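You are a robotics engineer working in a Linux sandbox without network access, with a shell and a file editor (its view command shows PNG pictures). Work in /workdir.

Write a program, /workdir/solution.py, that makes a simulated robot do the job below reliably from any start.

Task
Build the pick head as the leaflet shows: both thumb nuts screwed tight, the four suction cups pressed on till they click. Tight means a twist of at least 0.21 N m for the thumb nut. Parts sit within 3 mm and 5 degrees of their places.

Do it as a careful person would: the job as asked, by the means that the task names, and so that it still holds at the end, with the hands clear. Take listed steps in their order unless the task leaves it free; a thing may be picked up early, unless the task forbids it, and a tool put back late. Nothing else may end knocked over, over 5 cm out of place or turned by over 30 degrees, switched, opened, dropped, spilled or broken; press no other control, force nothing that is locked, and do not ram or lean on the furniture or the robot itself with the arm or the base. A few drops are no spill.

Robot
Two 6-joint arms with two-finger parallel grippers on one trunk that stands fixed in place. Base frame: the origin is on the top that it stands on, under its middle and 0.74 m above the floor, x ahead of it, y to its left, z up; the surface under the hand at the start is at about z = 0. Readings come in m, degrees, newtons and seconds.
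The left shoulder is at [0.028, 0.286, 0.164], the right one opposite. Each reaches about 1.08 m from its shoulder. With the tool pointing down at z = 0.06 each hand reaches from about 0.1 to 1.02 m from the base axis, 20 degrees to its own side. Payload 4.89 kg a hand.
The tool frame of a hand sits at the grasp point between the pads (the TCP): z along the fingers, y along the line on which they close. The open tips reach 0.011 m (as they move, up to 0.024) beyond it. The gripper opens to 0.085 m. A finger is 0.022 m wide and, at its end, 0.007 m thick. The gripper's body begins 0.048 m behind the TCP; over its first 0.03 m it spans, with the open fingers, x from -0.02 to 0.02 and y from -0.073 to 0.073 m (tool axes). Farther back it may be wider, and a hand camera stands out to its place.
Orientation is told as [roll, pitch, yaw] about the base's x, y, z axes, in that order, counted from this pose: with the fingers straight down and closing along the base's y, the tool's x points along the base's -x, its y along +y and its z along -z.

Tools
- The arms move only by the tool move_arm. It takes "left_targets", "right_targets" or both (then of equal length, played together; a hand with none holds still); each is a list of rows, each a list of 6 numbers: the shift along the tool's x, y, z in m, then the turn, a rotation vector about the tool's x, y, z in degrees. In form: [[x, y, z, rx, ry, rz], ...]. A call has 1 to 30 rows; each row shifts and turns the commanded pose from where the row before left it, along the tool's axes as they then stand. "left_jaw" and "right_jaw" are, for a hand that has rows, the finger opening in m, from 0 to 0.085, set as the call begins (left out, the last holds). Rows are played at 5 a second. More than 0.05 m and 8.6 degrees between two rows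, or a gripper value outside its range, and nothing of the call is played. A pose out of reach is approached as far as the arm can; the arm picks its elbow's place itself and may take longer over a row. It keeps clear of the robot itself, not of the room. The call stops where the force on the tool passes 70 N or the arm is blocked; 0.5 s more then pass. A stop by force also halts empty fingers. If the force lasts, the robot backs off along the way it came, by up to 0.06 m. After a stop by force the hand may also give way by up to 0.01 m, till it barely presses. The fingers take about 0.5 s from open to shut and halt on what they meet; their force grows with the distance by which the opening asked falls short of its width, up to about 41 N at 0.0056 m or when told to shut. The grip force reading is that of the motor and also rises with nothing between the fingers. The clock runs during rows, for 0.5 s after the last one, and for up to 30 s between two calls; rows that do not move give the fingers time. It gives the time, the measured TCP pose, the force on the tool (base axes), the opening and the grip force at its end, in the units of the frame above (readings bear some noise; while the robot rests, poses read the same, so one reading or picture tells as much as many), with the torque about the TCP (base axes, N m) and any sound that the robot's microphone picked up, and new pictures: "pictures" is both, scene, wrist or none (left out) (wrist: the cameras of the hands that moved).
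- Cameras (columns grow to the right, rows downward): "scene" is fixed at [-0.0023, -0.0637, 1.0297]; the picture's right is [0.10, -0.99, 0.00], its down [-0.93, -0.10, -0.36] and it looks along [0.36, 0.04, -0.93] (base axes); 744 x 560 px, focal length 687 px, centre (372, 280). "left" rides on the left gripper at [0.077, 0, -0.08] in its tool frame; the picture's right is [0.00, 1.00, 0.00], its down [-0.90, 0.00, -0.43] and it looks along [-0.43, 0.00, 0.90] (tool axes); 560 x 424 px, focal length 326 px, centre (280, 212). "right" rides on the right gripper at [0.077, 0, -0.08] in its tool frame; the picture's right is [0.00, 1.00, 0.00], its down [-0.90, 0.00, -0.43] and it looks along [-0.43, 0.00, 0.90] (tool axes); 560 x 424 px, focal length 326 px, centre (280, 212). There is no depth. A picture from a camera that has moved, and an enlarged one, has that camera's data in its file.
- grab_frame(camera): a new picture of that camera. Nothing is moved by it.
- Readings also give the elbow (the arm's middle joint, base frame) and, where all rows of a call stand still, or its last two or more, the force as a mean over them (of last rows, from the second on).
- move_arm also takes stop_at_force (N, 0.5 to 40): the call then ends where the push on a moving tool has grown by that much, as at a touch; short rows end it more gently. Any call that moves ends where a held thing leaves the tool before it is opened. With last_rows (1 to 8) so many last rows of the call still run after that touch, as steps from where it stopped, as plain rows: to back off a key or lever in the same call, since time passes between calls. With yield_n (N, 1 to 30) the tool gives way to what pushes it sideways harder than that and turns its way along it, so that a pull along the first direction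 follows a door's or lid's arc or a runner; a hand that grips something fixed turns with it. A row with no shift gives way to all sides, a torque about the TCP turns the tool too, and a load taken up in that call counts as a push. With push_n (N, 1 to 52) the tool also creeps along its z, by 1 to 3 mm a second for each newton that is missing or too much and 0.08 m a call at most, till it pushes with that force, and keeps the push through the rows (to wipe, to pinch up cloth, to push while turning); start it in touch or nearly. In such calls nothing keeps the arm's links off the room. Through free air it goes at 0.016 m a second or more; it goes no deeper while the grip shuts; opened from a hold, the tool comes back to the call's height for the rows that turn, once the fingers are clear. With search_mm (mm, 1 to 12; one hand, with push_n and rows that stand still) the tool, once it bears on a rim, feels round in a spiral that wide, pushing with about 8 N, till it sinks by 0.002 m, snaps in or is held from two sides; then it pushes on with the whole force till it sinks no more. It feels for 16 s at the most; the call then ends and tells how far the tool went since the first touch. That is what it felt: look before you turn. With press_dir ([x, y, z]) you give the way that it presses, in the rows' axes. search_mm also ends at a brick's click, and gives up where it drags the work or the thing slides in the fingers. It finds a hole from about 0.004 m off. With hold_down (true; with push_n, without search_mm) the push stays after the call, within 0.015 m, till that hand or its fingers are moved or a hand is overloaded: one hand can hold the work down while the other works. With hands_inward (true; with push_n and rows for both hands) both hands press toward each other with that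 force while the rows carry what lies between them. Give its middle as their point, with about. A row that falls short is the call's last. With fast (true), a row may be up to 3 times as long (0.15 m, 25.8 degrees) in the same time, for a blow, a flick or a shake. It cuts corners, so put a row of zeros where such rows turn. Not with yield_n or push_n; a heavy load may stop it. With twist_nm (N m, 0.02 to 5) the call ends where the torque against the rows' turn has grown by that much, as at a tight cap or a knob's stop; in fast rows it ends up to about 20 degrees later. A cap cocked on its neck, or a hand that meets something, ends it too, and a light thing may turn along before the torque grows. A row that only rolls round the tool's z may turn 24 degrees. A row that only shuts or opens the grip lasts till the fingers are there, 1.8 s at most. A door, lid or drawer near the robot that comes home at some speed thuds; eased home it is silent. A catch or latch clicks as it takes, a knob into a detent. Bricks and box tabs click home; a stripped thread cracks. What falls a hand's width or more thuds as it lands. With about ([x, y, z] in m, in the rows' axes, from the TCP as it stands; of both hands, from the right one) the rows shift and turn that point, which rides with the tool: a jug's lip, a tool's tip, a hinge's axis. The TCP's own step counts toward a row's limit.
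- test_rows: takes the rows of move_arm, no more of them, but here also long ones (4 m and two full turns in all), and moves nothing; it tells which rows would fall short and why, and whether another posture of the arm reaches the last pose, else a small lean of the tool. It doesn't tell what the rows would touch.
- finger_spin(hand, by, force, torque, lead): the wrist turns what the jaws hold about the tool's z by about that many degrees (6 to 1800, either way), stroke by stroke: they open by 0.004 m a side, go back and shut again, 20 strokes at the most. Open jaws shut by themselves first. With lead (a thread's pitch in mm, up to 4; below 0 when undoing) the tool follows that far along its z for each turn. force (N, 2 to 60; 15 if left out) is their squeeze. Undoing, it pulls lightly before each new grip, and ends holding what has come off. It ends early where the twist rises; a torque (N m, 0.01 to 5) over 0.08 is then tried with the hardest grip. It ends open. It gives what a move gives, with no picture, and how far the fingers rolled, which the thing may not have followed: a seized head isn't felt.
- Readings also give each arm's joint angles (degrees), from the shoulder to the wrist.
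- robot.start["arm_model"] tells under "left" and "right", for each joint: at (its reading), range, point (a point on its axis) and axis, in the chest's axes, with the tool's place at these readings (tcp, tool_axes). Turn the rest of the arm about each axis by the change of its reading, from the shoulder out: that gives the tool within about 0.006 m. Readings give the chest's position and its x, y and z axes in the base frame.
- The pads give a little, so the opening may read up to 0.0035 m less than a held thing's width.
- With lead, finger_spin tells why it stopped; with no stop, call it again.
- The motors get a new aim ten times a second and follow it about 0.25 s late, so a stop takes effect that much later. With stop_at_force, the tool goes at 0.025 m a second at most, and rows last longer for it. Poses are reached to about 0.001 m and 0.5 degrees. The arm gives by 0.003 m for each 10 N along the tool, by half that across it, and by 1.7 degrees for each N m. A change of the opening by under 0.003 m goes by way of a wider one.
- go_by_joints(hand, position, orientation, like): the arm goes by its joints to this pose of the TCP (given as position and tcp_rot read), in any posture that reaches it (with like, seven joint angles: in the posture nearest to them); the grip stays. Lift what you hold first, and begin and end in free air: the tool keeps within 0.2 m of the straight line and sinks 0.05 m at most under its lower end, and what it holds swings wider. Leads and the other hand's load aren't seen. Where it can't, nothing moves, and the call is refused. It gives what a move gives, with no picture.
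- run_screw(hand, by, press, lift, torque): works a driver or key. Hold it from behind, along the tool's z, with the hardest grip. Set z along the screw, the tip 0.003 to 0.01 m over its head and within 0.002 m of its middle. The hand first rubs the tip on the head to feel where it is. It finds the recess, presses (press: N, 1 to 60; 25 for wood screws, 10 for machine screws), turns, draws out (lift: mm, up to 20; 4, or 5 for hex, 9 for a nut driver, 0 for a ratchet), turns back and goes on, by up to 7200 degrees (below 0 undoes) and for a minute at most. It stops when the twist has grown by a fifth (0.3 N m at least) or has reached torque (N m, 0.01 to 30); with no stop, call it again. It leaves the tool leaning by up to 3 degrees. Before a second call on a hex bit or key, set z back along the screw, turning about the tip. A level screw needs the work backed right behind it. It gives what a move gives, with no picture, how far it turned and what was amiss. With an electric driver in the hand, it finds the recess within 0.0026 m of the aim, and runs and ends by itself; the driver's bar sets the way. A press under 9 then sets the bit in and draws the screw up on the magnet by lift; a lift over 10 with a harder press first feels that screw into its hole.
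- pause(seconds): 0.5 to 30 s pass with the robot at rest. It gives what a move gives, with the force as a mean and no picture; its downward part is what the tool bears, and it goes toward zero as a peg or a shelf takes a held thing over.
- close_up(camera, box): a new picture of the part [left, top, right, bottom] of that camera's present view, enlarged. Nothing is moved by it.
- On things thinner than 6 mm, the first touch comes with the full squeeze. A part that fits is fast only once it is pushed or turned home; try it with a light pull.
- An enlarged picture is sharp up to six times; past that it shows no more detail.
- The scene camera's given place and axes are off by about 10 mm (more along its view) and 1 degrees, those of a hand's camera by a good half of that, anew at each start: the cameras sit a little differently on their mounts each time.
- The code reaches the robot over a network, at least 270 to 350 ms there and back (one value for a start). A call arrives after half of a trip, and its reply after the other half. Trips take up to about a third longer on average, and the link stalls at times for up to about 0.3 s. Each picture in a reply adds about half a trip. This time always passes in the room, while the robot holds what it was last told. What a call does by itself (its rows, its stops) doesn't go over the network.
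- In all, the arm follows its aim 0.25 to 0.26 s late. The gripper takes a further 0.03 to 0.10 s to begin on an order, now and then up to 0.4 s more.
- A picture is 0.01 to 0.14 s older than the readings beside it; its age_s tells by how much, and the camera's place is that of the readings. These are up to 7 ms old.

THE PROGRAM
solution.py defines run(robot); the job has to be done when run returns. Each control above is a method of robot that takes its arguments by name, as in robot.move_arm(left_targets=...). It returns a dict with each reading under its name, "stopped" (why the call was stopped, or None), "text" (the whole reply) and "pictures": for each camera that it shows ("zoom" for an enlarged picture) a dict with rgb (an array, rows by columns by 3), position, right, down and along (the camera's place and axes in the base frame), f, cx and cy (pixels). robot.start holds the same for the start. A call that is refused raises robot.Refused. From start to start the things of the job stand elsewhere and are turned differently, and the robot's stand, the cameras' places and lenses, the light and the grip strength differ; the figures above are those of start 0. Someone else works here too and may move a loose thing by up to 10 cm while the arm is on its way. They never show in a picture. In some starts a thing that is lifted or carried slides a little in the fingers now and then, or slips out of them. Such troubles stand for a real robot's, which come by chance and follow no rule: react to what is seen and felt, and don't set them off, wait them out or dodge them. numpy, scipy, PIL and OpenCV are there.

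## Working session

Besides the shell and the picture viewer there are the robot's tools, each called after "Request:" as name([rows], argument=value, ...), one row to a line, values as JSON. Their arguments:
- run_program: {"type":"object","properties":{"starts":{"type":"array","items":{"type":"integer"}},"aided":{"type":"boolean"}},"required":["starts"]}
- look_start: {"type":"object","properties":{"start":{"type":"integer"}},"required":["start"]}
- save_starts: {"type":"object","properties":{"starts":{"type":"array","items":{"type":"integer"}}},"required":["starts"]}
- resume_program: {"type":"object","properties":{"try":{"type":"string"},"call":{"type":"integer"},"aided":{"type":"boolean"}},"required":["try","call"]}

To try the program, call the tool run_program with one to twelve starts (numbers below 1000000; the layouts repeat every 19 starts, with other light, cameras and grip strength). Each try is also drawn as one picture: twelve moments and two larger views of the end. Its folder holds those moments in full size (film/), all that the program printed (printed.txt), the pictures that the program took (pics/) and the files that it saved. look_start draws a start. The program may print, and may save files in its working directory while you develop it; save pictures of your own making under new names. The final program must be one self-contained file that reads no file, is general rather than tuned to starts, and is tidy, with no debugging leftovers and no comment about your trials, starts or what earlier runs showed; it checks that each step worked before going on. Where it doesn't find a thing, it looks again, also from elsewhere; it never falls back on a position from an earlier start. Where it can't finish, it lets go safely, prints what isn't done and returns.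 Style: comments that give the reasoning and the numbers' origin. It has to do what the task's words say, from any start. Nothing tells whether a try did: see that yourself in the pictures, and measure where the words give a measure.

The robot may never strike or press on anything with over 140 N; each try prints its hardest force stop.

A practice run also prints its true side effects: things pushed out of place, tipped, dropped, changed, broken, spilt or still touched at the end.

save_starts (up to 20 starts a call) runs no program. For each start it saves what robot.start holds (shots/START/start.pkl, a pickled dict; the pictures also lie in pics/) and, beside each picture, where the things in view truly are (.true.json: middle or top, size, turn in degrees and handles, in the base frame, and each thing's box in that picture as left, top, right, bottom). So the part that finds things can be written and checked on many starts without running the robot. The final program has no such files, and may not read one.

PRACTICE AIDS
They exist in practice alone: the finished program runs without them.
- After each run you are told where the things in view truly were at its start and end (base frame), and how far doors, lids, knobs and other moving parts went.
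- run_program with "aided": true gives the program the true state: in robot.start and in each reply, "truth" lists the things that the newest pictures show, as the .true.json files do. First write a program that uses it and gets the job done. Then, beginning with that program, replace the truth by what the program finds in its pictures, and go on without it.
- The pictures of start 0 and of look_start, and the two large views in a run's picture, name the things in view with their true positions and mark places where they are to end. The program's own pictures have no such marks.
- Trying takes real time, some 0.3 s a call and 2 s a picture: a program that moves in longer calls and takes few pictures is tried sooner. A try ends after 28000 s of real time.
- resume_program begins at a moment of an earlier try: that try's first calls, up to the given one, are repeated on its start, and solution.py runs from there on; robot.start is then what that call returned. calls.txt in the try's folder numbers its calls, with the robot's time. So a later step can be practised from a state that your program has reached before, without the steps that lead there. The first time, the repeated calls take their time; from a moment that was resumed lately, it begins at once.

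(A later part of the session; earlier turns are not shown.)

```bash
cd /workdir && ls -la . src dev && wc -l src/*.py && cat src/10_base.py src/20_shapes.py
```

```text
.:
total 92
drwxr-xr-x  8 agent agent  4096 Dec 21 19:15 .
drwxr-xr-x 22 root  root   4096 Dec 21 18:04 ..
drwxr-xr-x  2 agent agent  4096 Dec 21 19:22 dev
drwxr-xr-x  2 agent agent  4096 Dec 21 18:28 pics
drwxr-xr-x 26 agent agent  4096 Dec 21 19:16 runs
drwxr-xr-x 21 agent agent  4096 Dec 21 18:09 shots
-rw-r--r--  1 agent agent 49591 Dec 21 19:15 solution.py
drwxr-xr-x  2 agent agent  4096 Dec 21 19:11 src
drwxr-xr-x  3 agent agent  4096 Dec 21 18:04 start0
-rw-r--r--  1 agent agent  1019 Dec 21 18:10 truth.py

dev:
total 148
drwxr-xr-x 2 agent agent 4096 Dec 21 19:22 .
drwxr-xr-x 8 agent agent 4096 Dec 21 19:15 ..
-rwxr-xr-x 1 agent agent  156 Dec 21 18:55 build.sh
-rw-r--r-- 1 agent agent  320 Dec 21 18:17 cal0.npy
-rw-r--r-- 1 agent agent 1027 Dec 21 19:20 fix0.pkl
-rw-r--r-- 1 agent agent 1027 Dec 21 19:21 fix1.pkl
-rw-r--r-- 1 agent agent 1027 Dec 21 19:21 fix10.pkl
-rw-r--r-- 1 agent agent 1027 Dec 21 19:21 fix11.pkl
-rw-r--r-- 1 agent agent 1027 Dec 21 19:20 fix16.pkl
-rw-r--r-- 1 agent agent 1027 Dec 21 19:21 fix17.pkl
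-rw-r--r-- 1 agent agent 1027 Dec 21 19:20 fix18.pkl
-rw-r--r-- 1 agent agent 1027 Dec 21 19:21 fix2.pkl
-rw-r--r-- 1 agent agent 1027 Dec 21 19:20 fix3.pkl
-rw-r--r-- 1 agent agent 1027 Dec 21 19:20 fix4.pkl
-rw-r--r-- 1 agent agent 1027 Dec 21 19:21 fix7.pkl
-rw-r--r-- 1 agent agent 4780 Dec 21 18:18 geo.py
-rw-r--r-- 1 agent agent 1817 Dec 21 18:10 lib0.py
-rw-r--r-- 1 agent agent 2594 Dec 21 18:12 lib1.py
-rw-r--r-- 1 agent agent 4489 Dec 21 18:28 lib2.py
-rw-r--r-- 1 agent agent  466 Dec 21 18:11 mont.py
-rw-r--r-- 1 agent agent  457 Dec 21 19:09 mount0.pkl
-rw-r--r-- 1 agent agent 2841 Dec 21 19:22 off.py
-rw-r--r-- 1 agent agent  683 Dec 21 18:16 t1.py
-rw-r--r-- 1 agent agent 1001 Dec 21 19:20 t10.py
-rw-r--r-- 1 agent agent  612 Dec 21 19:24 t11.py
-rw-r--r-- 1 agent agent 1012 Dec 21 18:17 t2.py
-rw-r--r-- 1 agent agent 1489 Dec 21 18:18 t3.py
-rw-r--r-- 1 agent agent 1712 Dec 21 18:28 t4.py
-rw-r--r-- 1 agent agent  461 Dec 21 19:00 t5.py
-rw-r--r-- 1 agent agent 1021 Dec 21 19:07 t6.py
-rw-r--r-- 1 agent agent  982 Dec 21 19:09 t7.py
-rw-r--r-- 1 agent agent  920 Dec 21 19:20 t8.py
-rw-r--r-- 1 agent agent  266 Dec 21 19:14 t9.py
-rw-r--r-- 1 agent agent 2154 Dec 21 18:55 tail_reach.py
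-rw-r--r-- 1 agent agent 1415 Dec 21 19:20 tail_survey.py

src:
total 72
drwxr-xr-x 2 agent agent  4096 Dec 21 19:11 .
drwxr-xr-x 8 agent agent  4096 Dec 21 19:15 ..
-rw-r--r-- 1 agent agent  3807 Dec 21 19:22 10_base.py
-rw-r--r-- 1 agent agent  6656 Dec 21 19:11 20_shapes.py
-rw-r--r-- 1 agent agent  7660 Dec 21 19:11 30_arm.py
-rw-r--r-- 1 agent agent 13934 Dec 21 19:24 40_view.py
-rw-r--r-- 1 agent agent  4203 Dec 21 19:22 50_bench.py
-rw-r--r-- 1 agent agent 10463 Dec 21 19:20 60_hand.py
-rw-r--r-- 1 agent agent  6906 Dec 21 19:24 70_survey.py
  120 src/10_base.py
  136 src/20_shapes.py
  144 src/30_arm.py
  274 src/40_view.py
   83 src/50_bench.py
  213 src/60_hand.py
  125 src/70_survey.py
 1095 total
"""Builds the four-nozzle pick head in the leaflet's order.

Four guide bushes go into the body's bores, four stems into the bushes, the
keeper plate over stems and studs, two thumb nuts onto the studs (screwed
tight) and four suction cups onto the stems (pressed till they click).

Everything is found with the two hand cameras, by matching the edges of shape
models. The cameras are first calibrated on the body. Each part is looked at
just before it is gripped, measured in the fingers before it is fitted, and
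looked at again afterwards. Lengths are in metres, except in the shape tables
(millimetres); a pose is a 4 x 4 matrix in the base frame.
"""
import contextlib
import functools
import itertools
import math
from dataclasses import dataclass

import cv2
import numpy as np
from scipy import fft, linalg, ndimage
from scipy.spatial.transform import Rotation

MM = 0.001
X, Y, UP = np.eye(3)


class Setback(Exception):
    """One attempt went wrong; looking again and retrying may help."""


class OutOfReach(Setback):
    """An arm can't get where it was meant to."""


class GiveUp(Exception):
    """The job can't be carried on."""


# ------------------------------------------------------------------ geometry

def unit(v):
    return v / np.maximum(np.linalg.norm(v, axis=-1, keepdims=True), 1e-12)


def frame(rotation=np.eye(3), place=(0, 0, 0)):
    pose = np.eye(4)
    pose[:3, :3], pose[:3, 3] = rotation, place
    return pose


def turn(axis, degrees):
    return Rotation.from_rotvec(unit(np.asarray(axis, float)) * math.radians(degrees)).as_matrix()


def rotvec(rotation):
    return Rotation.from_matrix(rotation).as_rotvec()


def align(a, b):
    """The smallest rotation that takes direction a to direction b."""
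    normal = np.cross(a, b)
    return turn(normal if normal.any() else np.cross(a, (0.6, 0.8, 0)), angle(a, b))


def angle(a, b):
    return math.degrees(math.acos(np.clip(unit(a) @ unit(b), -1, 1)))


def shifted(pose, shift):
    moved = pose.copy()
    moved[..., :3, 3] += shift
    return moved


def nudged(pose, step):
    """The pose moved by step = (shift, rotation vector about its own origin)."""
    return frame(Rotation.from_rotvec(step[3:]).as_matrix() @ pose[:3, :3], pose[:3, 3] + step[:3])


def difference(pose, reference):
    """The step that nudges the reference onto the pose."""
    return np.r_[pose[:3, 3] - reference[:3, 3], rotvec(pose[:3, :3] @ reference[:3, :3].T)]


def carry(pose, points):
    """Points given in a frame (or a stack of frames), in the frame's parent."""
    return np.asarray(points) @ np.swapaxes(pose[..., :3, :3], -1, -2) + (
        pose[:3, 3] if pose.ndim == 2 else pose[..., None, :3, 3])


def chain(a, b, radius, count):
    """Spheres (x, y, z, radius) from a to b; the ends may be stacks of points."""
    share = np.linspace(0, 1, count)[:, None]
    centres = np.asarray(a, float)[..., None, :] * (1 - share) + np.asarray(b, float)[..., None, :] * share
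    return np.concatenate([centres, np.full(centres.shape[:-1] + (1,), radius)], -1)


def carry_spheres(pose, spheres):
    centres = carry(pose, spheres[:, :3])
    return np.concatenate([centres, np.broadcast_to(spheres[:, 3:], centres.shape[:-1] + (1,))], -1)


def sphere_gap(a, b):
    """Smallest gap between two (stacks of) sets of spheres."""
    squares = ((a[..., :, None, :3] ** 2).sum(-1) + (b[..., None, :, :3] ** 2).sum(-1)
               - 2 * a[..., :3] @ np.swapaxes(b[..., :3], -1, -2))
    return (np.sqrt(abs(squares)) - a[..., :, None, 3] - b[..., None, :, 3]).min((-1, -2))


def grid(*axes):
    return np.array(list(itertools.product(*axes)), float)


def span(reach, step):
    """Values from -reach to reach, with 0 among them."""
    count = int(round(reach / step))
    return np.arange(-count, count + 1) * step


# -------------------------------------------------------------------- shapes
# Sizes were measured in enlarged pictures. A shape's origin is under its middle.
# An edge is a row of marks: each a point and a second one a little way along the edge.

def ring(radius, z, x=0.0, spacing=1.5):
    count = max(12, round(2 * math.pi * radius / spacing))
    at = np.linspace(0, 2 * math.pi, count, endpoint=False)[:, None] + [0, 0.02]
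    return np.stack([x + radius * np.cos(at), radius * np.sin(at), z + 0 * at], -1) * MM


def line(a, b, spacing=1.5):
    count = max(1, round(math.dist(a, b) / spacing))
    share = ((np.arange(count)[:, None] + [0.45, 0.55]) / count)[..., None]
    return (np.multiply(a, 1 - share) + np.multiply(b, share)) * MM


def rectangle(length, width, z):
    corners = [(x * length / 2, y * width / 2, z) for x, y in ((1, 1), (-1, 1), (-1, -1), (1, -1))]
    return np.vstack([line(corners[i - 1], corners[i], 5) for i in range(4)])


def box(length, width, bottom, top, x=0):
    return x, length / 2, width / 2, 0, bottom, top


def cylinder(radius, bottom, top, x=0):
    return x, 0, 0, radius, bottom, top


class Shape:
    """A union of boxes and cylinders, with the edges that show from above."""

    def __init__(self, name, solids, edges=()):
        self.name, self.solids, self.marks = name, np.array(solids) * MM, np.vstack(edges) if edges else None
        x, half_length, half_width, radius, _, top = self.solids.T
        self.height = top.max()
        self.girth = (np.hypot(abs(x) + half_length, half_width) + radius).max()
        self.radius = math.hypot(self.girth, self.height / 2)
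        # Coarse spheres round the shape, for when it is carried.
        breadth = (half_width + radius).max()
        end = np.array([half_length.max(), 0, max(self.height / 2 - breadth / 2, 0)])
        self.spheres = chain(UP * self.height / 2 - end, UP * self.height / 2 + end, 1.15 * breadth, 11)

    def edges(self, eye):
        return self.marks

    def distance(self, points):
        x, half_length, half_width, radius, bottom, top = self.solids.T.astype(np.float32)
        px, py, pz = np.moveaxis(points.astype(np.float32), -1, 0)[..., None]

        def outside(a, b):
            return np.sqrt(np.maximum(a, 0) ** 2 + np.maximum(b, 0) ** 2) + np.minimum(np.maximum(a, b), 0)

        sideways = outside(abs(px - x) - half_length, abs(py) - half_width) - radius
        return outside(sideways, np.maximum(bottom - pz, pz - top)).min(-1)

    def corners(self, margin=0.0):
        """For each solid, points that span it."""
        at = np.radians(np.arange(15, 360, 30))
        x, half_length, half_width, radius, bottom, top = self.solids.T[..., None]
        px = x + np.sign(np.cos(at)) * half_length + (radius + margin) * np.cos(at)
        py = np.sign(np.sin(at)) * half_width + (radius + margin) * np.sin(at)
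        return np.concatenate([np.stack([px, py, z + 0 * px], -1) for z in (bottom, top)], 1)


class Turned(Shape):
    """A part made by turning a profile (z, radius) about z; rings are further circular edges."""

    def __init__(self, name, profile, rings):
        steps = [(z0, z1, max(r0, r1)) for (z0, r0), (z1, r1) in itertools.pairwise(profile) if z1 > z0]
        super().__init__(name, [cylinder(r, z0, z1) for z0, z1, r in steps])
        self.profile = np.array(profile, float)
        self.rings = np.vstack([ring(r, z) for z, r in [*profile, *rings]])

    def edges(self, eye):
        """The edges hardly change with the eye's place, so they are kept per 3 degrees and 25 % of range."""
        toward = eye - UP * self.height / 2
        seen = self._edges_from(round(angle(toward, UP) / 3) * 3, round(math.log(np.linalg.norm(toward), 1.25)))
        return seen @ turn(UP, math.degrees(math.atan2(eye[1], eye[0]))).T

    @functools.lru_cache(maxsize=None)
    def _edges_from(self, zenith, log_range):
        eye = (turn(Y, zenith) @ UP * 1.25 ** log_range + UP * self.height / 2) / MM
        marks = [self.rings]
        for (z0, r0), (z1, r1) in itertools.pairwise(self.profile):
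            # Each conical stretch has two outlines, where the sight lines graze it.
            cos = (r0 + (r1 - r0) * (eye[2] - z0) / (z1 - z0)) / max(eye[0], 1e-6) if z1 > z0 else 2
            if abs(cos) < 1:
                for sin in (math.sqrt(1 - cos ** 2), -math.sqrt(1 - cos ** 2)):
                    marks.append(line((r0 * cos, r0 * sin, z0), (r1 * cos, r1 * sin, z1)))
        marks = np.vstack(marks)
        start = marks[:, :1] / MM
        rays = start + unit(eye - start) * np.geomspace(0.5, 60, 40)[:, None]
        inside = np.hypot(rays[..., 0], rays[..., 1]) + 0.1 < np.interp(rays[..., 2], *self.profile.T, 0, 0)
        return marks[~inside.any(1)].astype(np.float32)


BORES, STUDS = (-54, -18, 18, 54), (-100, 100)  # along the body
BODY = Shape("body",
             [box(230, 50, 0, 36), box(230, 78, 0, 6), box(120, 78, 0, 26),  # block, foot, air fittings
              *(cylinder(r, 36, top, x) for x in STUDS for r, top in ((9, 49), (4, 71)))],
             [rectangle(230, 50, 36), *(ring(7, 36, x, 3) for x in BORES), *(ring(9, 49, x, 3) for x in STUDS),
              *(line((-115, y, 6), (115, y, 6), 6) for y in (-39, 39))])
RACK = Shape("nozzle rack", [box(172, 96, 0, 32)], [rectangle(172, 96, 32)])
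BOARD = Shape("peg board", [box(172, 96, 0, 10)], [rectangle(172, 96, 10)])
REST = Shape("plate rest", [box(164, 12, 0, 14), box(12, 50, 0, 14, -76), box(12, 50, 0, 14, 76)])
PLATE = Shape("keeper plate", [box(230, 30, 0, 8)],
              [rectangle(230, 30, 8), *(ring(6.5, 8, x, 3) for x in BORES), *(ring(4.5, 8, x, 3) for x in STUDS)])
BUSH = Turned("guide bush", [(0, 5.65), (1.3, 6.95), (18, 6.95), (18, 11), (27, 11)], [(27, 5.35), (0, 4.2)])
STEM = Turned("nozzle stem", [(0, 2.8), (1.2, 4), (25, 4), (25, 9), (28, 9), (28, 6), (51, 6), (52, 5),
                              (52, 2.3), (58.5, 2.3)], [])
NUT = Turned("thumb nut", [(0, 8.5), (4, 8.5), (4, 13.8), (14, 13.8)], [(14, 4.4), (0, 4.4)])
CUP = Turned("suction cup", [(0, 8), (8.6, 8), (10.3, 6.5), (12, 8.4), (14, 6.5), (18, 9)], [(14.6, 1), (0, 2.7)])


@dataclass(eq=False)
class Thing:
    shape: Shape
    pose: np.ndarray

    @property
    def middle(self):
        return carry(self.pose, UP * self.shape.height / 2)

    @property
    def axis(self):
        return self.pose[:3, 2]

    def local(self, points):
        return (points - self.pose[:3, 3]) @ self.pose[:3, :3]

    def distance(self, points):
        return self.shape.distance(self.local(points))

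    def corners(self, margin=0.0):
        return carry(self.pose, self.shape.corners(margin))
```

```bash
cd /workdir && cat src/30_arm.py src/40_view.py
```

```text
# ------------------------------------------------------------ the robot's shape

FINGERS_DOWN = np.diag([-1.0, 1.0, -1.0])  # the tool's axes when its angles read zero
# The hand camera's nominal place; its axes are the picture's right, down and along.
CAMERA = frame(turn(Y, -25.5) @ turn(UP, 90), (0.077, 0, -0.08))
WIDE_OPEN = 0.085
PAD_HALF_WIDTH = 0.011


def tool_axes(roll, pitch, yaw):
    return Rotation.from_euler("xyz", [roll, pitch, yaw], degrees=True).as_matrix() @ FINGERS_DOWN


def tip_reach(jaw):
    """How far the tips lie beyond the TCP: they swing on 57 mm links, 11 mm out when open."""
    return math.sqrt(0.05715 ** 2 - (jaw / 2 - 0.0049) ** 2) - 0.0323


@functools.lru_cache(maxsize=None)
def hand_spheres(jaw, margin=None):
    """The gripper in the tool frame, after the data sheet and side views of it.

    With a margin, the fingers are given as exact surface points, widened
    sideways by that margin; without, as coarse spheres for free travel.
    """
    tip, half = tip_reach(jaw), jaw / 2
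    parts = [chain((0, 0, -0.065), (0, 0, -0.085), 0.024, 2),
             chain((0, 0, -0.115), (0, 0, -0.145), 0.040, 2),
             chain((0.05, 0, -0.120), (0.083, 0, -0.105), 0.024, 2),  # camera on its stalk
             chain((-0.042, 0, -0.100), (-0.042, 0, -0.115), 0.021, 2)]  # connector box
    for side in (-1, 1):
        knuckle = (0, side * (0.047 + jaw / 10), -0.072)
        parts += [chain((0, side * (half + 0.010), tip - 0.050), knuckle, 0.015, 5),
                  chain((0, side * (half + 0.004), tip - 0.058), (0, side * 0.015, -0.066), 0.020, 3),
                  chain(knuckle, (0, side * 0.025, -0.088), 0.018, 3)]
        if margin is None:
            parts.append(chain((0, side * (half + 0.006), tip - 0.008),
                               (0, side * (half + 0.006), tip - 0.04), 0.013, 4))
            continue
        wide = PAD_HALF_WIDTH + margin
        pad = grid(np.linspace(-wide, wide, 7), side * (half + np.array([0, 0.007 + margin])),
                   tip - np.array([0, 4, 9, 15, 22, 30, 38]) * MM)
        back = grid(np.linspace(-wide + 0.002, wide - 0.002, 5), [side * (half + 0.0135 + margin)],
                    tip - np.array([7, 12, 18, 26, 34, 42]) * MM)
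        parts += [np.c_[points, np.zeros(len(points))] for points in (pad, back)]
    spheres = np.vstack(parts)
    spheres[spheres[:, 3] > 0, 3] += margin or 0
    return spheres


# The robot's own mast between the arms: foot, bracket and pole.
MAST = np.vstack([chain((0, 0, 0.01), (0, 0, 0.05), 0.05, 2),
                  chain((-0.04, 0, 0.115), (0.035, 0, 0.115), 0.032, 3),
                  chain((0, 0, 0.14), (0, 0, 0.86), 0.02, 25)])


class Linkage:
    """Kinematics of one arm, elbow up. The left arm is the right one's mirror image."""

    # Link lengths, as the distances between the axes in robot.start["arm_model"].
    UPPER, FORE, ASIDE, WRIST, HAND = 0.425, 0.392, 0.134, 0.100, 0.242

    def __init__(self, name, start):
        model = start["arm_model"][name]
        self.side = 1 if name == "right" else -1
        self.base = np.add(model["point"][0], start["chest position"])
        limits = np.radians(np.delete(model["range"], 2, axis=0))  # the third entry is no joint
        self.limits = limits + np.radians([1.0, -1.0])

    def _plane(self, swing):
        cos, sin, zero = np.cos(swing), np.sin(swing), np.zeros_like(swing)
        return np.stack([cos, self.side * sin, zero], -1), np.stack([-sin, self.side * cos, zero], -1)

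    def _skeleton(self, q):
        out, across = self._plane(q[..., 0])
        lift, bend, tip, sway = (q[..., i, None] for i in range(1, 5))
        elbow = self.base + self.UPPER * (np.sin(lift) * out + np.cos(lift) * UP)
        wrist = elbow + self.FORE * (np.sin(lift + bend) * out + np.cos(lift + bend) * UP)
        lean = lift + bend - tip
        link = np.cos(lean) * out - np.sin(lean) * UP
        z = np.cos(sway) * across - np.sin(sway) * (np.sin(lean) * out + np.cos(lean) * UP)
        return across, elbow, wrist, link, z

    def forward(self, q):
        across, _, wrist, link, z = self._skeleton(q)
        x = -np.cos(q[..., 5:]) * link - self.side * np.sin(q[..., 5:]) * np.cross(z, link)
        place = wrist + self.ASIDE * across + self.WRIST * link + self.HAND * z
        pose = np.zeros(q.shape[:-1] + (4, 4))
        pose[..., :3, :], pose[..., 3, 3] = np.stack([x, np.cross(z, x), z, place], -1), 1
        return pose

    def inverse(self, pose):
        """Joint angles for (a stack of) tool poses, and whether the arm can take them."""
        x, z = pose[..., :3, 0], pose[..., :3, 2]
        centre = pose[..., :3, 3] - self.HAND * z - self.base
        radius = np.hypot(centre[..., 0], centre[..., 1])
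        swing = (np.arctan2(self.side * centre[..., 1], centre[..., 0])
                 - np.arcsin(self.ASIDE / np.maximum(radius, self.ASIDE)))
        out, across = self._plane(swing)
        sway = np.arccos(np.clip((z * across).sum(-1), -1, 1))
        lean = np.arctan2(-(z * out).sum(-1), -z[..., 2])
        link = np.cos(lean)[..., None] * out - np.sin(lean)[..., None] * UP
        wrist = centre - self.WRIST * link
        ahead, above = (wrist * out).sum(-1), wrist[..., 2]
        cos_bend = (ahead ** 2 + above ** 2 - self.UPPER ** 2 - self.FORE ** 2) / (2 * self.UPPER * self.FORE)
        bend = np.arccos(np.clip(cos_bend, -1, 1))
        lift = np.arctan2(ahead, above) - np.arctan2(self.FORE * np.sin(bend),
                                                     self.UPPER + self.FORE * np.cos(bend))
        roll = self.side * np.arctan2(-(x * np.cross(z, link)).sum(-1), -(x * link).sum(-1))
        q = np.stack([swing, lift, bend, lift + bend - lean, sway, roll], -1)
        # The last three terms keep clear of the singular postures of shoulder, elbow and wrist.
        able = (((q > self.limits[:, 0]) & (q < self.limits[:, 1])).all(-1)
                & (radius > self.ASIDE + 0.015) & (cos_bend < 0.97) & (np.sin(sway) > 0.3))
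        return q, able

    def spheres(self, q):
        """The links as spheres: (pedestal to elbow, forearm, wrist)."""
        across, elbow, wrist, link, z = self._skeleton(q)
        base = np.broadcast_to(self.base, across.shape)
        corner = wrist + self.ASIDE * across
        centre = corner + self.WRIST * link
        root = [chain(base - 0.15 * UP, base - 0.12 * UP, 0.072, 2),
                chain(base - 0.08 * UP, base + 0.01 * UP, 0.062, 3),
                chain(base + 0.04 * across, base + 0.15 * across, 0.062, 4),
                chain(base + 0.138 * across, elbow + 0.138 * across, 0.055, 12),
                chain(elbow + 0.02 * across, elbow + 0.15 * across, 0.06, 4)]
        hand = [chain(wrist - 0.005 * across, corner, 0.042, 5),
                chain(corner - 0.015 * link, centre, 0.042, 4),
                chain(centre - 0.02 * z, centre + 0.08 * z, 0.042, 4)]
        return (np.concatenate(root, -2), chain(elbow + 0.007 * across, wrist + 0.007 * across, 0.043, 12),
                np.concatenate(hand, -2))

    def all_spheres(self, q, jaw):
        return np.concatenate([*self.spheres(q), carry_spheres(self.forward(q), hand_spheres(jaw))], -2)

    def own_gap(self, q, jaw):
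        """How far the moving links stay from this arm's other links and from the mast."""
        root, fore, wrist = self.spheres(q)
        gripper = carry_spheres(self.forward(q), hand_spheres(jaw))
        hand = np.concatenate([wrist, gripper], -2)
        return np.min([sphere_gap(hand, root), sphere_gap(gripper, fore),
                       sphere_gap(np.concatenate([root, fore, hand], -2), MAST)], axis=0)


# ------------------------------------------------------------------ pictures

def sample(image, pixels, outside=0):
    """The image's values at the nearest pixels."""
    column, row = np.moveaxis(np.rint(pixels).astype(int), -1, 0)
    within = (column >= 0) & (column < image.shape[1]) & (row >= 0) & (row < image.shape[0])
    return np.where(within, image[row * within, column * within], outside)


def edge_field(rgb):
    """Edges as complex numbers: the phase is twice the direction across the edge, so light-to-dark
    and dark-to-light are alike; the size nears 1 once the contrast is well above the grain."""
    image = rgb.astype(np.float32)
    dx, dy = (cv2.Sobel(image, -1, *order, scale=1 / 8) for order in ((1, 0), (0, 1)))
    xx, yy, xy = (cv2.transform(a * b, np.ones((1, 3))) for a, b in ((dx, dx), (dy, dy), (dx, dy)))
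    return (xx - yy + 2j * xy) / (xx + yy + 25)


def blurred(image, sigma):
    if np.iscomplexobj(image):
        return blurred(image.real, sigma) + 1j * blurred(image.imag, sigma)
    return cv2.GaussianBlur(image, (0, 0), sigma)


def disc(width):
    return cv2.getStructuringElement(cv2.MORPH_ELLIPSE, (width, width))


def edge_phase(pixels):
    """What edge_field holds, conjugated, on an edge through these pairs of pixels."""
    along = unit(pixels[..., 1, :] - pixels[..., 0, :])
    return -(along[..., 0] - 1j * along[..., 1]) ** 2


@dataclass(eq=False)
class View:
    """A hand camera's picture. Its place follows from the tool's pose and the hand's calibration."""
    hand: "Hand"
    tool: np.ndarray
    rgb: np.ndarray
    focal: float
    centre: np.ndarray
    robot: np.ndarray  # the robot's spheres when the picture was taken

    @property
    def camera(self):
        return self.tool @ self.hand.mount

    @property
    def eye(self):
        return self.camera[:3, 3]

    def project(self, points):
        camera = self.camera
        seen = (points - camera[:3, 3]) @ camera[:3, :3]
        return seen[..., :2] * (self.focal / np.maximum(seen[..., 2:], 0.01)) + self.centre

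    def grain(self, point):
        """The size of a pixel at that point."""
        return (point - self.eye) @ self.camera[:3, 2] / self.focal

    def clear(self):
        """The pixels that the robot doesn't cover, with room for an uncalibrated camera."""
        height, width = self.rgb.shape[:2]
        column, row = np.meshgrid(np.linspace(0, width, 70), np.linspace(0, height, 53))
        rays = unit(np.dstack([column - self.centre[0], row - self.centre[1], self.focal + 0 * row]))
        centres = (self.robot[:, :3] - self.eye) @ self.camera[:3, :3]
        # The arm's joints have square rims beyond their spheres, and are as blue as the bench.
        radii = self.robot[:, 3] + np.where((self.robot[:, 3] > 0.041) & (self.robot[:, 2] > 0.12), 0.02, 0.005)
        tangent = (centres ** 2).sum(1) - radii ** 2
        covered = (rays @ centres[tangent > 0].T > np.sqrt(tangent[tangent > 0])).any(-1)
        return cv2.resize(covered.astype(np.float32), (width, height)) < 0.3

    def shows(self, points):
        return sample(self.clear, self.project(points), False)

    def tint(self):
        """Log of blue over red, less the bench's own. Shadows and exposure cancel in this ratio."""
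        return blueness(self.rgb) - self.hand.bench_tint

    def around(self, point, radius, grain):
        """The cut-out round a point, shrunk where its pixels are finer than the grain."""
        size = np.array(self.rgb.shape[1::-1])
        middle, reach = self.project(point), radius / self.grain(point)
        low = np.clip(middle - reach, 0, size - 16).astype(int)
        high = np.clip(middle + reach, low + 16, size).astype(int)
        scale = min(1.0, self.grain(point) / grain)
        rgb = cv2.resize(self.rgb[low[1]:high[1], low[0]:high[0]], None, fx=scale, fy=scale,
                         interpolation=cv2.INTER_AREA)
        return View(self.hand, self.tool, rgb, self.focal * scale, (self.centre - low + 0.5) * scale - 0.5,
                    self.robot)

    def cover(self, things, margin, faces=False):
        """For each pixel, the height of the thing (or top face) that it shows; NaN where it shows none."""
        image = np.full(self.rgb.shape[:2], np.nan, np.float32)
        solids = [solid[len(solid) // 2 * faces:] for thing in things for solid in thing.corners(margin)]
        for solid in sorted(solids, key=lambda corners: corners[:, 2].max()):
            if self.grain(solid).min() > 0:
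                outline = cv2.convexHull(np.rint(self.project(solid)).astype(np.int32))
                cv2.fillConvexPoly(image, outline, float(solid[:, 2].max()))
        return image

    def marks(self, thing, others=()):
        """The thing's edge marks, in its own frame, that neither the robot nor the others hide."""
        marks = thing.shape.edges(thing.local(self.eye))
        points = carry(thing.pose, marks[:, 0])
        shown = self.shows(points)
        rays = points[:, None] + unit(self.eye - points)[:, None] * np.geomspace(0.002, 0.1, 28)[:, None]
        for other in others:
            if math.dist(other.middle, thing.middle) < other.shape.radius + thing.shape.radius + 0.03:
                shown &= other.distance(rays).min(1) > -0.2 * MM
        return marks[shown]


def blueness(rgb):
    logs = np.log(rgb[..., ::2] + np.float32(4))
    return logs[..., 1] - logs[..., 0]


# ------------------------------------------------------- fitting shapes to edges

def spread(shift, degrees, axes=np.eye(3)):
    """How firmly a fit is tied to its first pose: the inverse covariance for these deviations."""
    deviation = np.r_[np.broadcast_to(shift, 3), np.radians(np.broadcast_to(degrees, 3))] + 1e-6
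    both = np.kron(np.eye(2), axes)
    return both @ np.diag(deviation ** -2.0) @ both.T


FREE = spread(0.01, 20)
STANDING = spread((0.01, 0.01, 0), (0, 0, 10))
MOUNTING = spread(0.007, 0.7)  # the data sheet's tolerance for a hand camera


class Match:
    """Where one picture shows a thing's edges: the strongest edge near each projected mark."""

    def __init__(self, view, thing, marks, reach):
        pixels = view.project(carry(thing.pose, marks))
        along = unit(pixels[:, 1] - pixels[:, 0])
        across = along[:, ::-1] * [1, -1]
        steps = np.arange(-reach - 1, reach + 1.1, 0.5)
        comb = pixels[:, :1] + steps[:, None] * across[:, None]
        colours = sum(cv2.remap(view.rgb, (comb + k * along[:, None]).astype(np.float32), None, cv2.INTER_CUBIC,
                                borderMode=cv2.BORDER_REPLICATE) / 3 for k in (-1, 0, 1))
        slope = np.linalg.norm(colours[:, 2:] - colours[:, :-2], axis=2)
        before, here, after, steps = slope[:, :-2], slope[:, 1:-1], slope[:, 2:], steps[2:-2]
        merit = np.sqrt(here) * ((here >= before) & (here > after)) * np.exp(-(steps / reach) ** 2)
        best = np.arange(len(marks)), merit.argmax(1)
        before, here, after = before[best], here[best], after[best]
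        offset = steps[best[1]] + np.clip((before - after) / np.minimum(before - 2 * here + after, -1e-6), -1, 1) / 4
        self.view, self.points, self.across, self.reach = view, marks[:, 0], across, reach
        self.found = pixels[:, 0] + offset[:, None] * across
        self.weight = (merit[best] > 0) * here ** 2 / (here ** 2 + 8 ** 2)  # grain gives slopes of about 3

    def equations(self, pose):
        """Each mark's miss in pixels and weight, and its change with a step of the thing and of the mount."""
        view, points = self.view, carry(pose, self.points)
        camera, pixels = view.camera, view.project(points)
        miss = ((self.found - pixels) * self.across).sum(1)
        inward = -((pixels - view.centre) * self.across).sum(1) / view.focal
        pull = np.c_[self.across, inward] @ camera[:3, :3].T / view.grain(points)[:, None]
        by_thing = np.c_[pull, np.cross(points - pose[:3, 3], pull)]
        by_mount = -np.c_[pull @ view.tool[:3, :3], np.cross(points - camera[:3, 3], pull) @ view.tool[:3, :3]]
        return miss, self.weight, by_thing, by_mount


def solve(thing, matches, first, tie, hands=()):
    """Moves the thing, and these hands' camera mounts, to suit the matches (robust Gauss-Newton)."""
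    for slack in (4, 2, 1, 1):
        normal = linalg.block_diag(tie, *[MOUNTING] * len(hands))
        wish = normal @ np.concatenate([difference(first, thing.pose), *(difference(CAMERA, h.mount) for h in hands)])
        for match in matches:
            miss, weight, by_thing, by_mount = match.equations(thing.pose)
            slopes = np.hstack([by_thing, *(by_mount * (hand is match.view.hand) for hand in hands)])
            weight = weight / (1 + (miss / (slack * match.reach / 4)) ** 2)
            normal, wish = normal + slopes.T * weight @ slopes, wish + slopes.T @ (weight * miss)
        steps = np.linalg.solve(normal, wish).reshape(-1, 6)
        thing.pose = nudged(thing.pose, steps[0])
        for hand, step in zip(hands, steps[1:]):
            hand.mount = nudged(hand.mount, step)


def fit(thing, views, tie, others=(), grains=(1.0, 1.0, 0.5, 0.5, 0.25)):
    """A copy of the thing, drawn onto the edges in the views from coarse to fine (grains in mm a pixel)."""
    fitted = Thing(thing.shape, thing.pose)
    for grain in grains:
        cuts = [view.around(fitted.middle, 1.3 * thing.shape.radius + 0.008, grain * MM) for view in views]
        marks = [(cut, cut.marks(fitted, others)) for cut in cuts]
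        matches = [Match(cut, fitted, shown, 3 if grain >= 1 else 2) for cut, shown in marks if len(shown)]
        solve(fitted, matches, thing.pose, tie)
    return fitted


def likeness(thing, views, others=()):
    """How well the views show the thing's edges: about 0 on bare bench or clutter, 1 at the very best."""
    total = count = 0
    for view in views:
        cut = view.around(thing.middle, 1.3 * thing.shape.radius, 0.35 * MM)
        pixels = cut.project(carry(thing.pose, cut.marks(thing, others)))
        total += (sample(edge_field(cut.rgb), pixels[:, 0]) * edge_phase(pixels)).real.sum()
        count += len(pixels)
    return total / max(count, 30)


class EdgeMap:
    """Tells for every place in an edge field at once how well some marks fit there."""

    def __init__(self, field, border):
        self.size = field.shape
        self.padded = [fft.next_fast_len(length + math.ceil(border)) for length in field.shape]
        self.spectrum = fft.fft2(blurred(field.astype(np.complex64), 1.0), self.padded)

    def scores(self, pixels):
        stamp = np.zeros(self.padded, np.complex64)
        at = -np.rint(pixels[:, 0, ::-1]).astype(int) % self.padded
        np.add.at(stamp, tuple(at.T), edge_phase(pixels) / len(pixels))
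        return fft.ifft2(self.spectrum * fft.fft2(stamp)).real[:self.size[0], :self.size[1]]


def find_flat(shape, views, area, floor=0.0):
    """The best place for a level shape in the area (x from, x to, y from, y to), by its top face's edges.

    The views are mapped onto that face's plane, where the edges have one size and only slide and turn.
    """
    cell, top = 0.0025, shape.marks[0, 0, 2]
    marks = shape.marks[np.isclose(shape.marks[:, 0, 2], top)]
    x, y = np.meshgrid(np.arange(*area[:2], cell), np.arange(*area[2:], cell))
    plane = np.dstack([x, y, floor + top + 0 * x])
    field, count = 0, 0
    for view in views:
        pixels = view.project(plane).astype(np.float32)
        shown = sample(view.clear, pixels, False)
        flat = cv2.remap(view.rgb, pixels, None, cv2.INTER_LINEAR, borderMode=cv2.BORDER_REPLICATE)
        field, count = field + edge_field(flat) * shown, count + shown
    edges, options = EdgeMap(field / np.maximum(count, 1), shape.radius / cell), []
    for yaw in range(0, 180, 3):  # all these shapes look the same after half a turn
        scores = edges.scores((marks @ turn(UP, yaw).T)[..., :2] / cell)
        options.append((scores.max(), yaw, scores.argmax()))
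    _, yaw, at = max(options)
    return Thing(shape, frame(turn(UP, yaw), (x.flat[at], y.flat[at], floor)))


def posed(shape, middle, axis):
    return Thing(shape, frame(align(UP, axis), middle - axis * shape.height / 2))


def all_axes(shape):
    """Directions for a part's axis, so close that its ends are never more than 3 mm from the next."""
    step = 0.0055 / shape.radius
    return [turn(UP, yaw) @ (math.sin(tilt), 0, math.cos(tilt))
            for tilt in np.linspace(0, math.pi, round(math.pi / step / 2) * 2 + 1)
            for yaw in np.linspace(0, 360, max(1, round(2 * math.pi * math.sin(tilt) / step)), endpoint=False)]


def find_turned(shape, views, middle, reach, axes, others):
    """The best fit of a turned part with its middle within reach (x, y, z) and its axis near one of these."""
    places = middle + grid(*(span(length, 0.002) for length in reach))
    scores = np.zeros((len(axes), len(places)))
    for view in views:
        cut = view.around(middle, shape.radius + max(reach), 1.1 * MM)
        edges = EdgeMap(edge_field(cut.rgb) * cut.clear, shape.radius / cut.grain(middle))
        origin, targets = cut.project(middle), cut.project(places)
        for row, axis in zip(scores, axes):
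            thing = posed(shape, middle, axis)
            row += sample(edges.scores(cut.project(carry(thing.pose, shape.edges(thing.local(cut.eye)))) - origin),
                          targets)
    # Opposite ends look much alike at this grain, so the best few that differ are all fitted finely.
    starts = []
    for i in np.argsort(-scores.max(1)):
        if len(starts) < 3 and all(angle(axes[i], start.axis) > 35 for start in starts):
            starts.append(posed(shape, places[scores[i].argmax()], axes[i]))
    fits = [fit(start, views, spread(0.005, 8), others) for start in starts]
    return max(((likeness(thing, views, others), thing) for thing in fits), key=lambda pair: pair[0])
```

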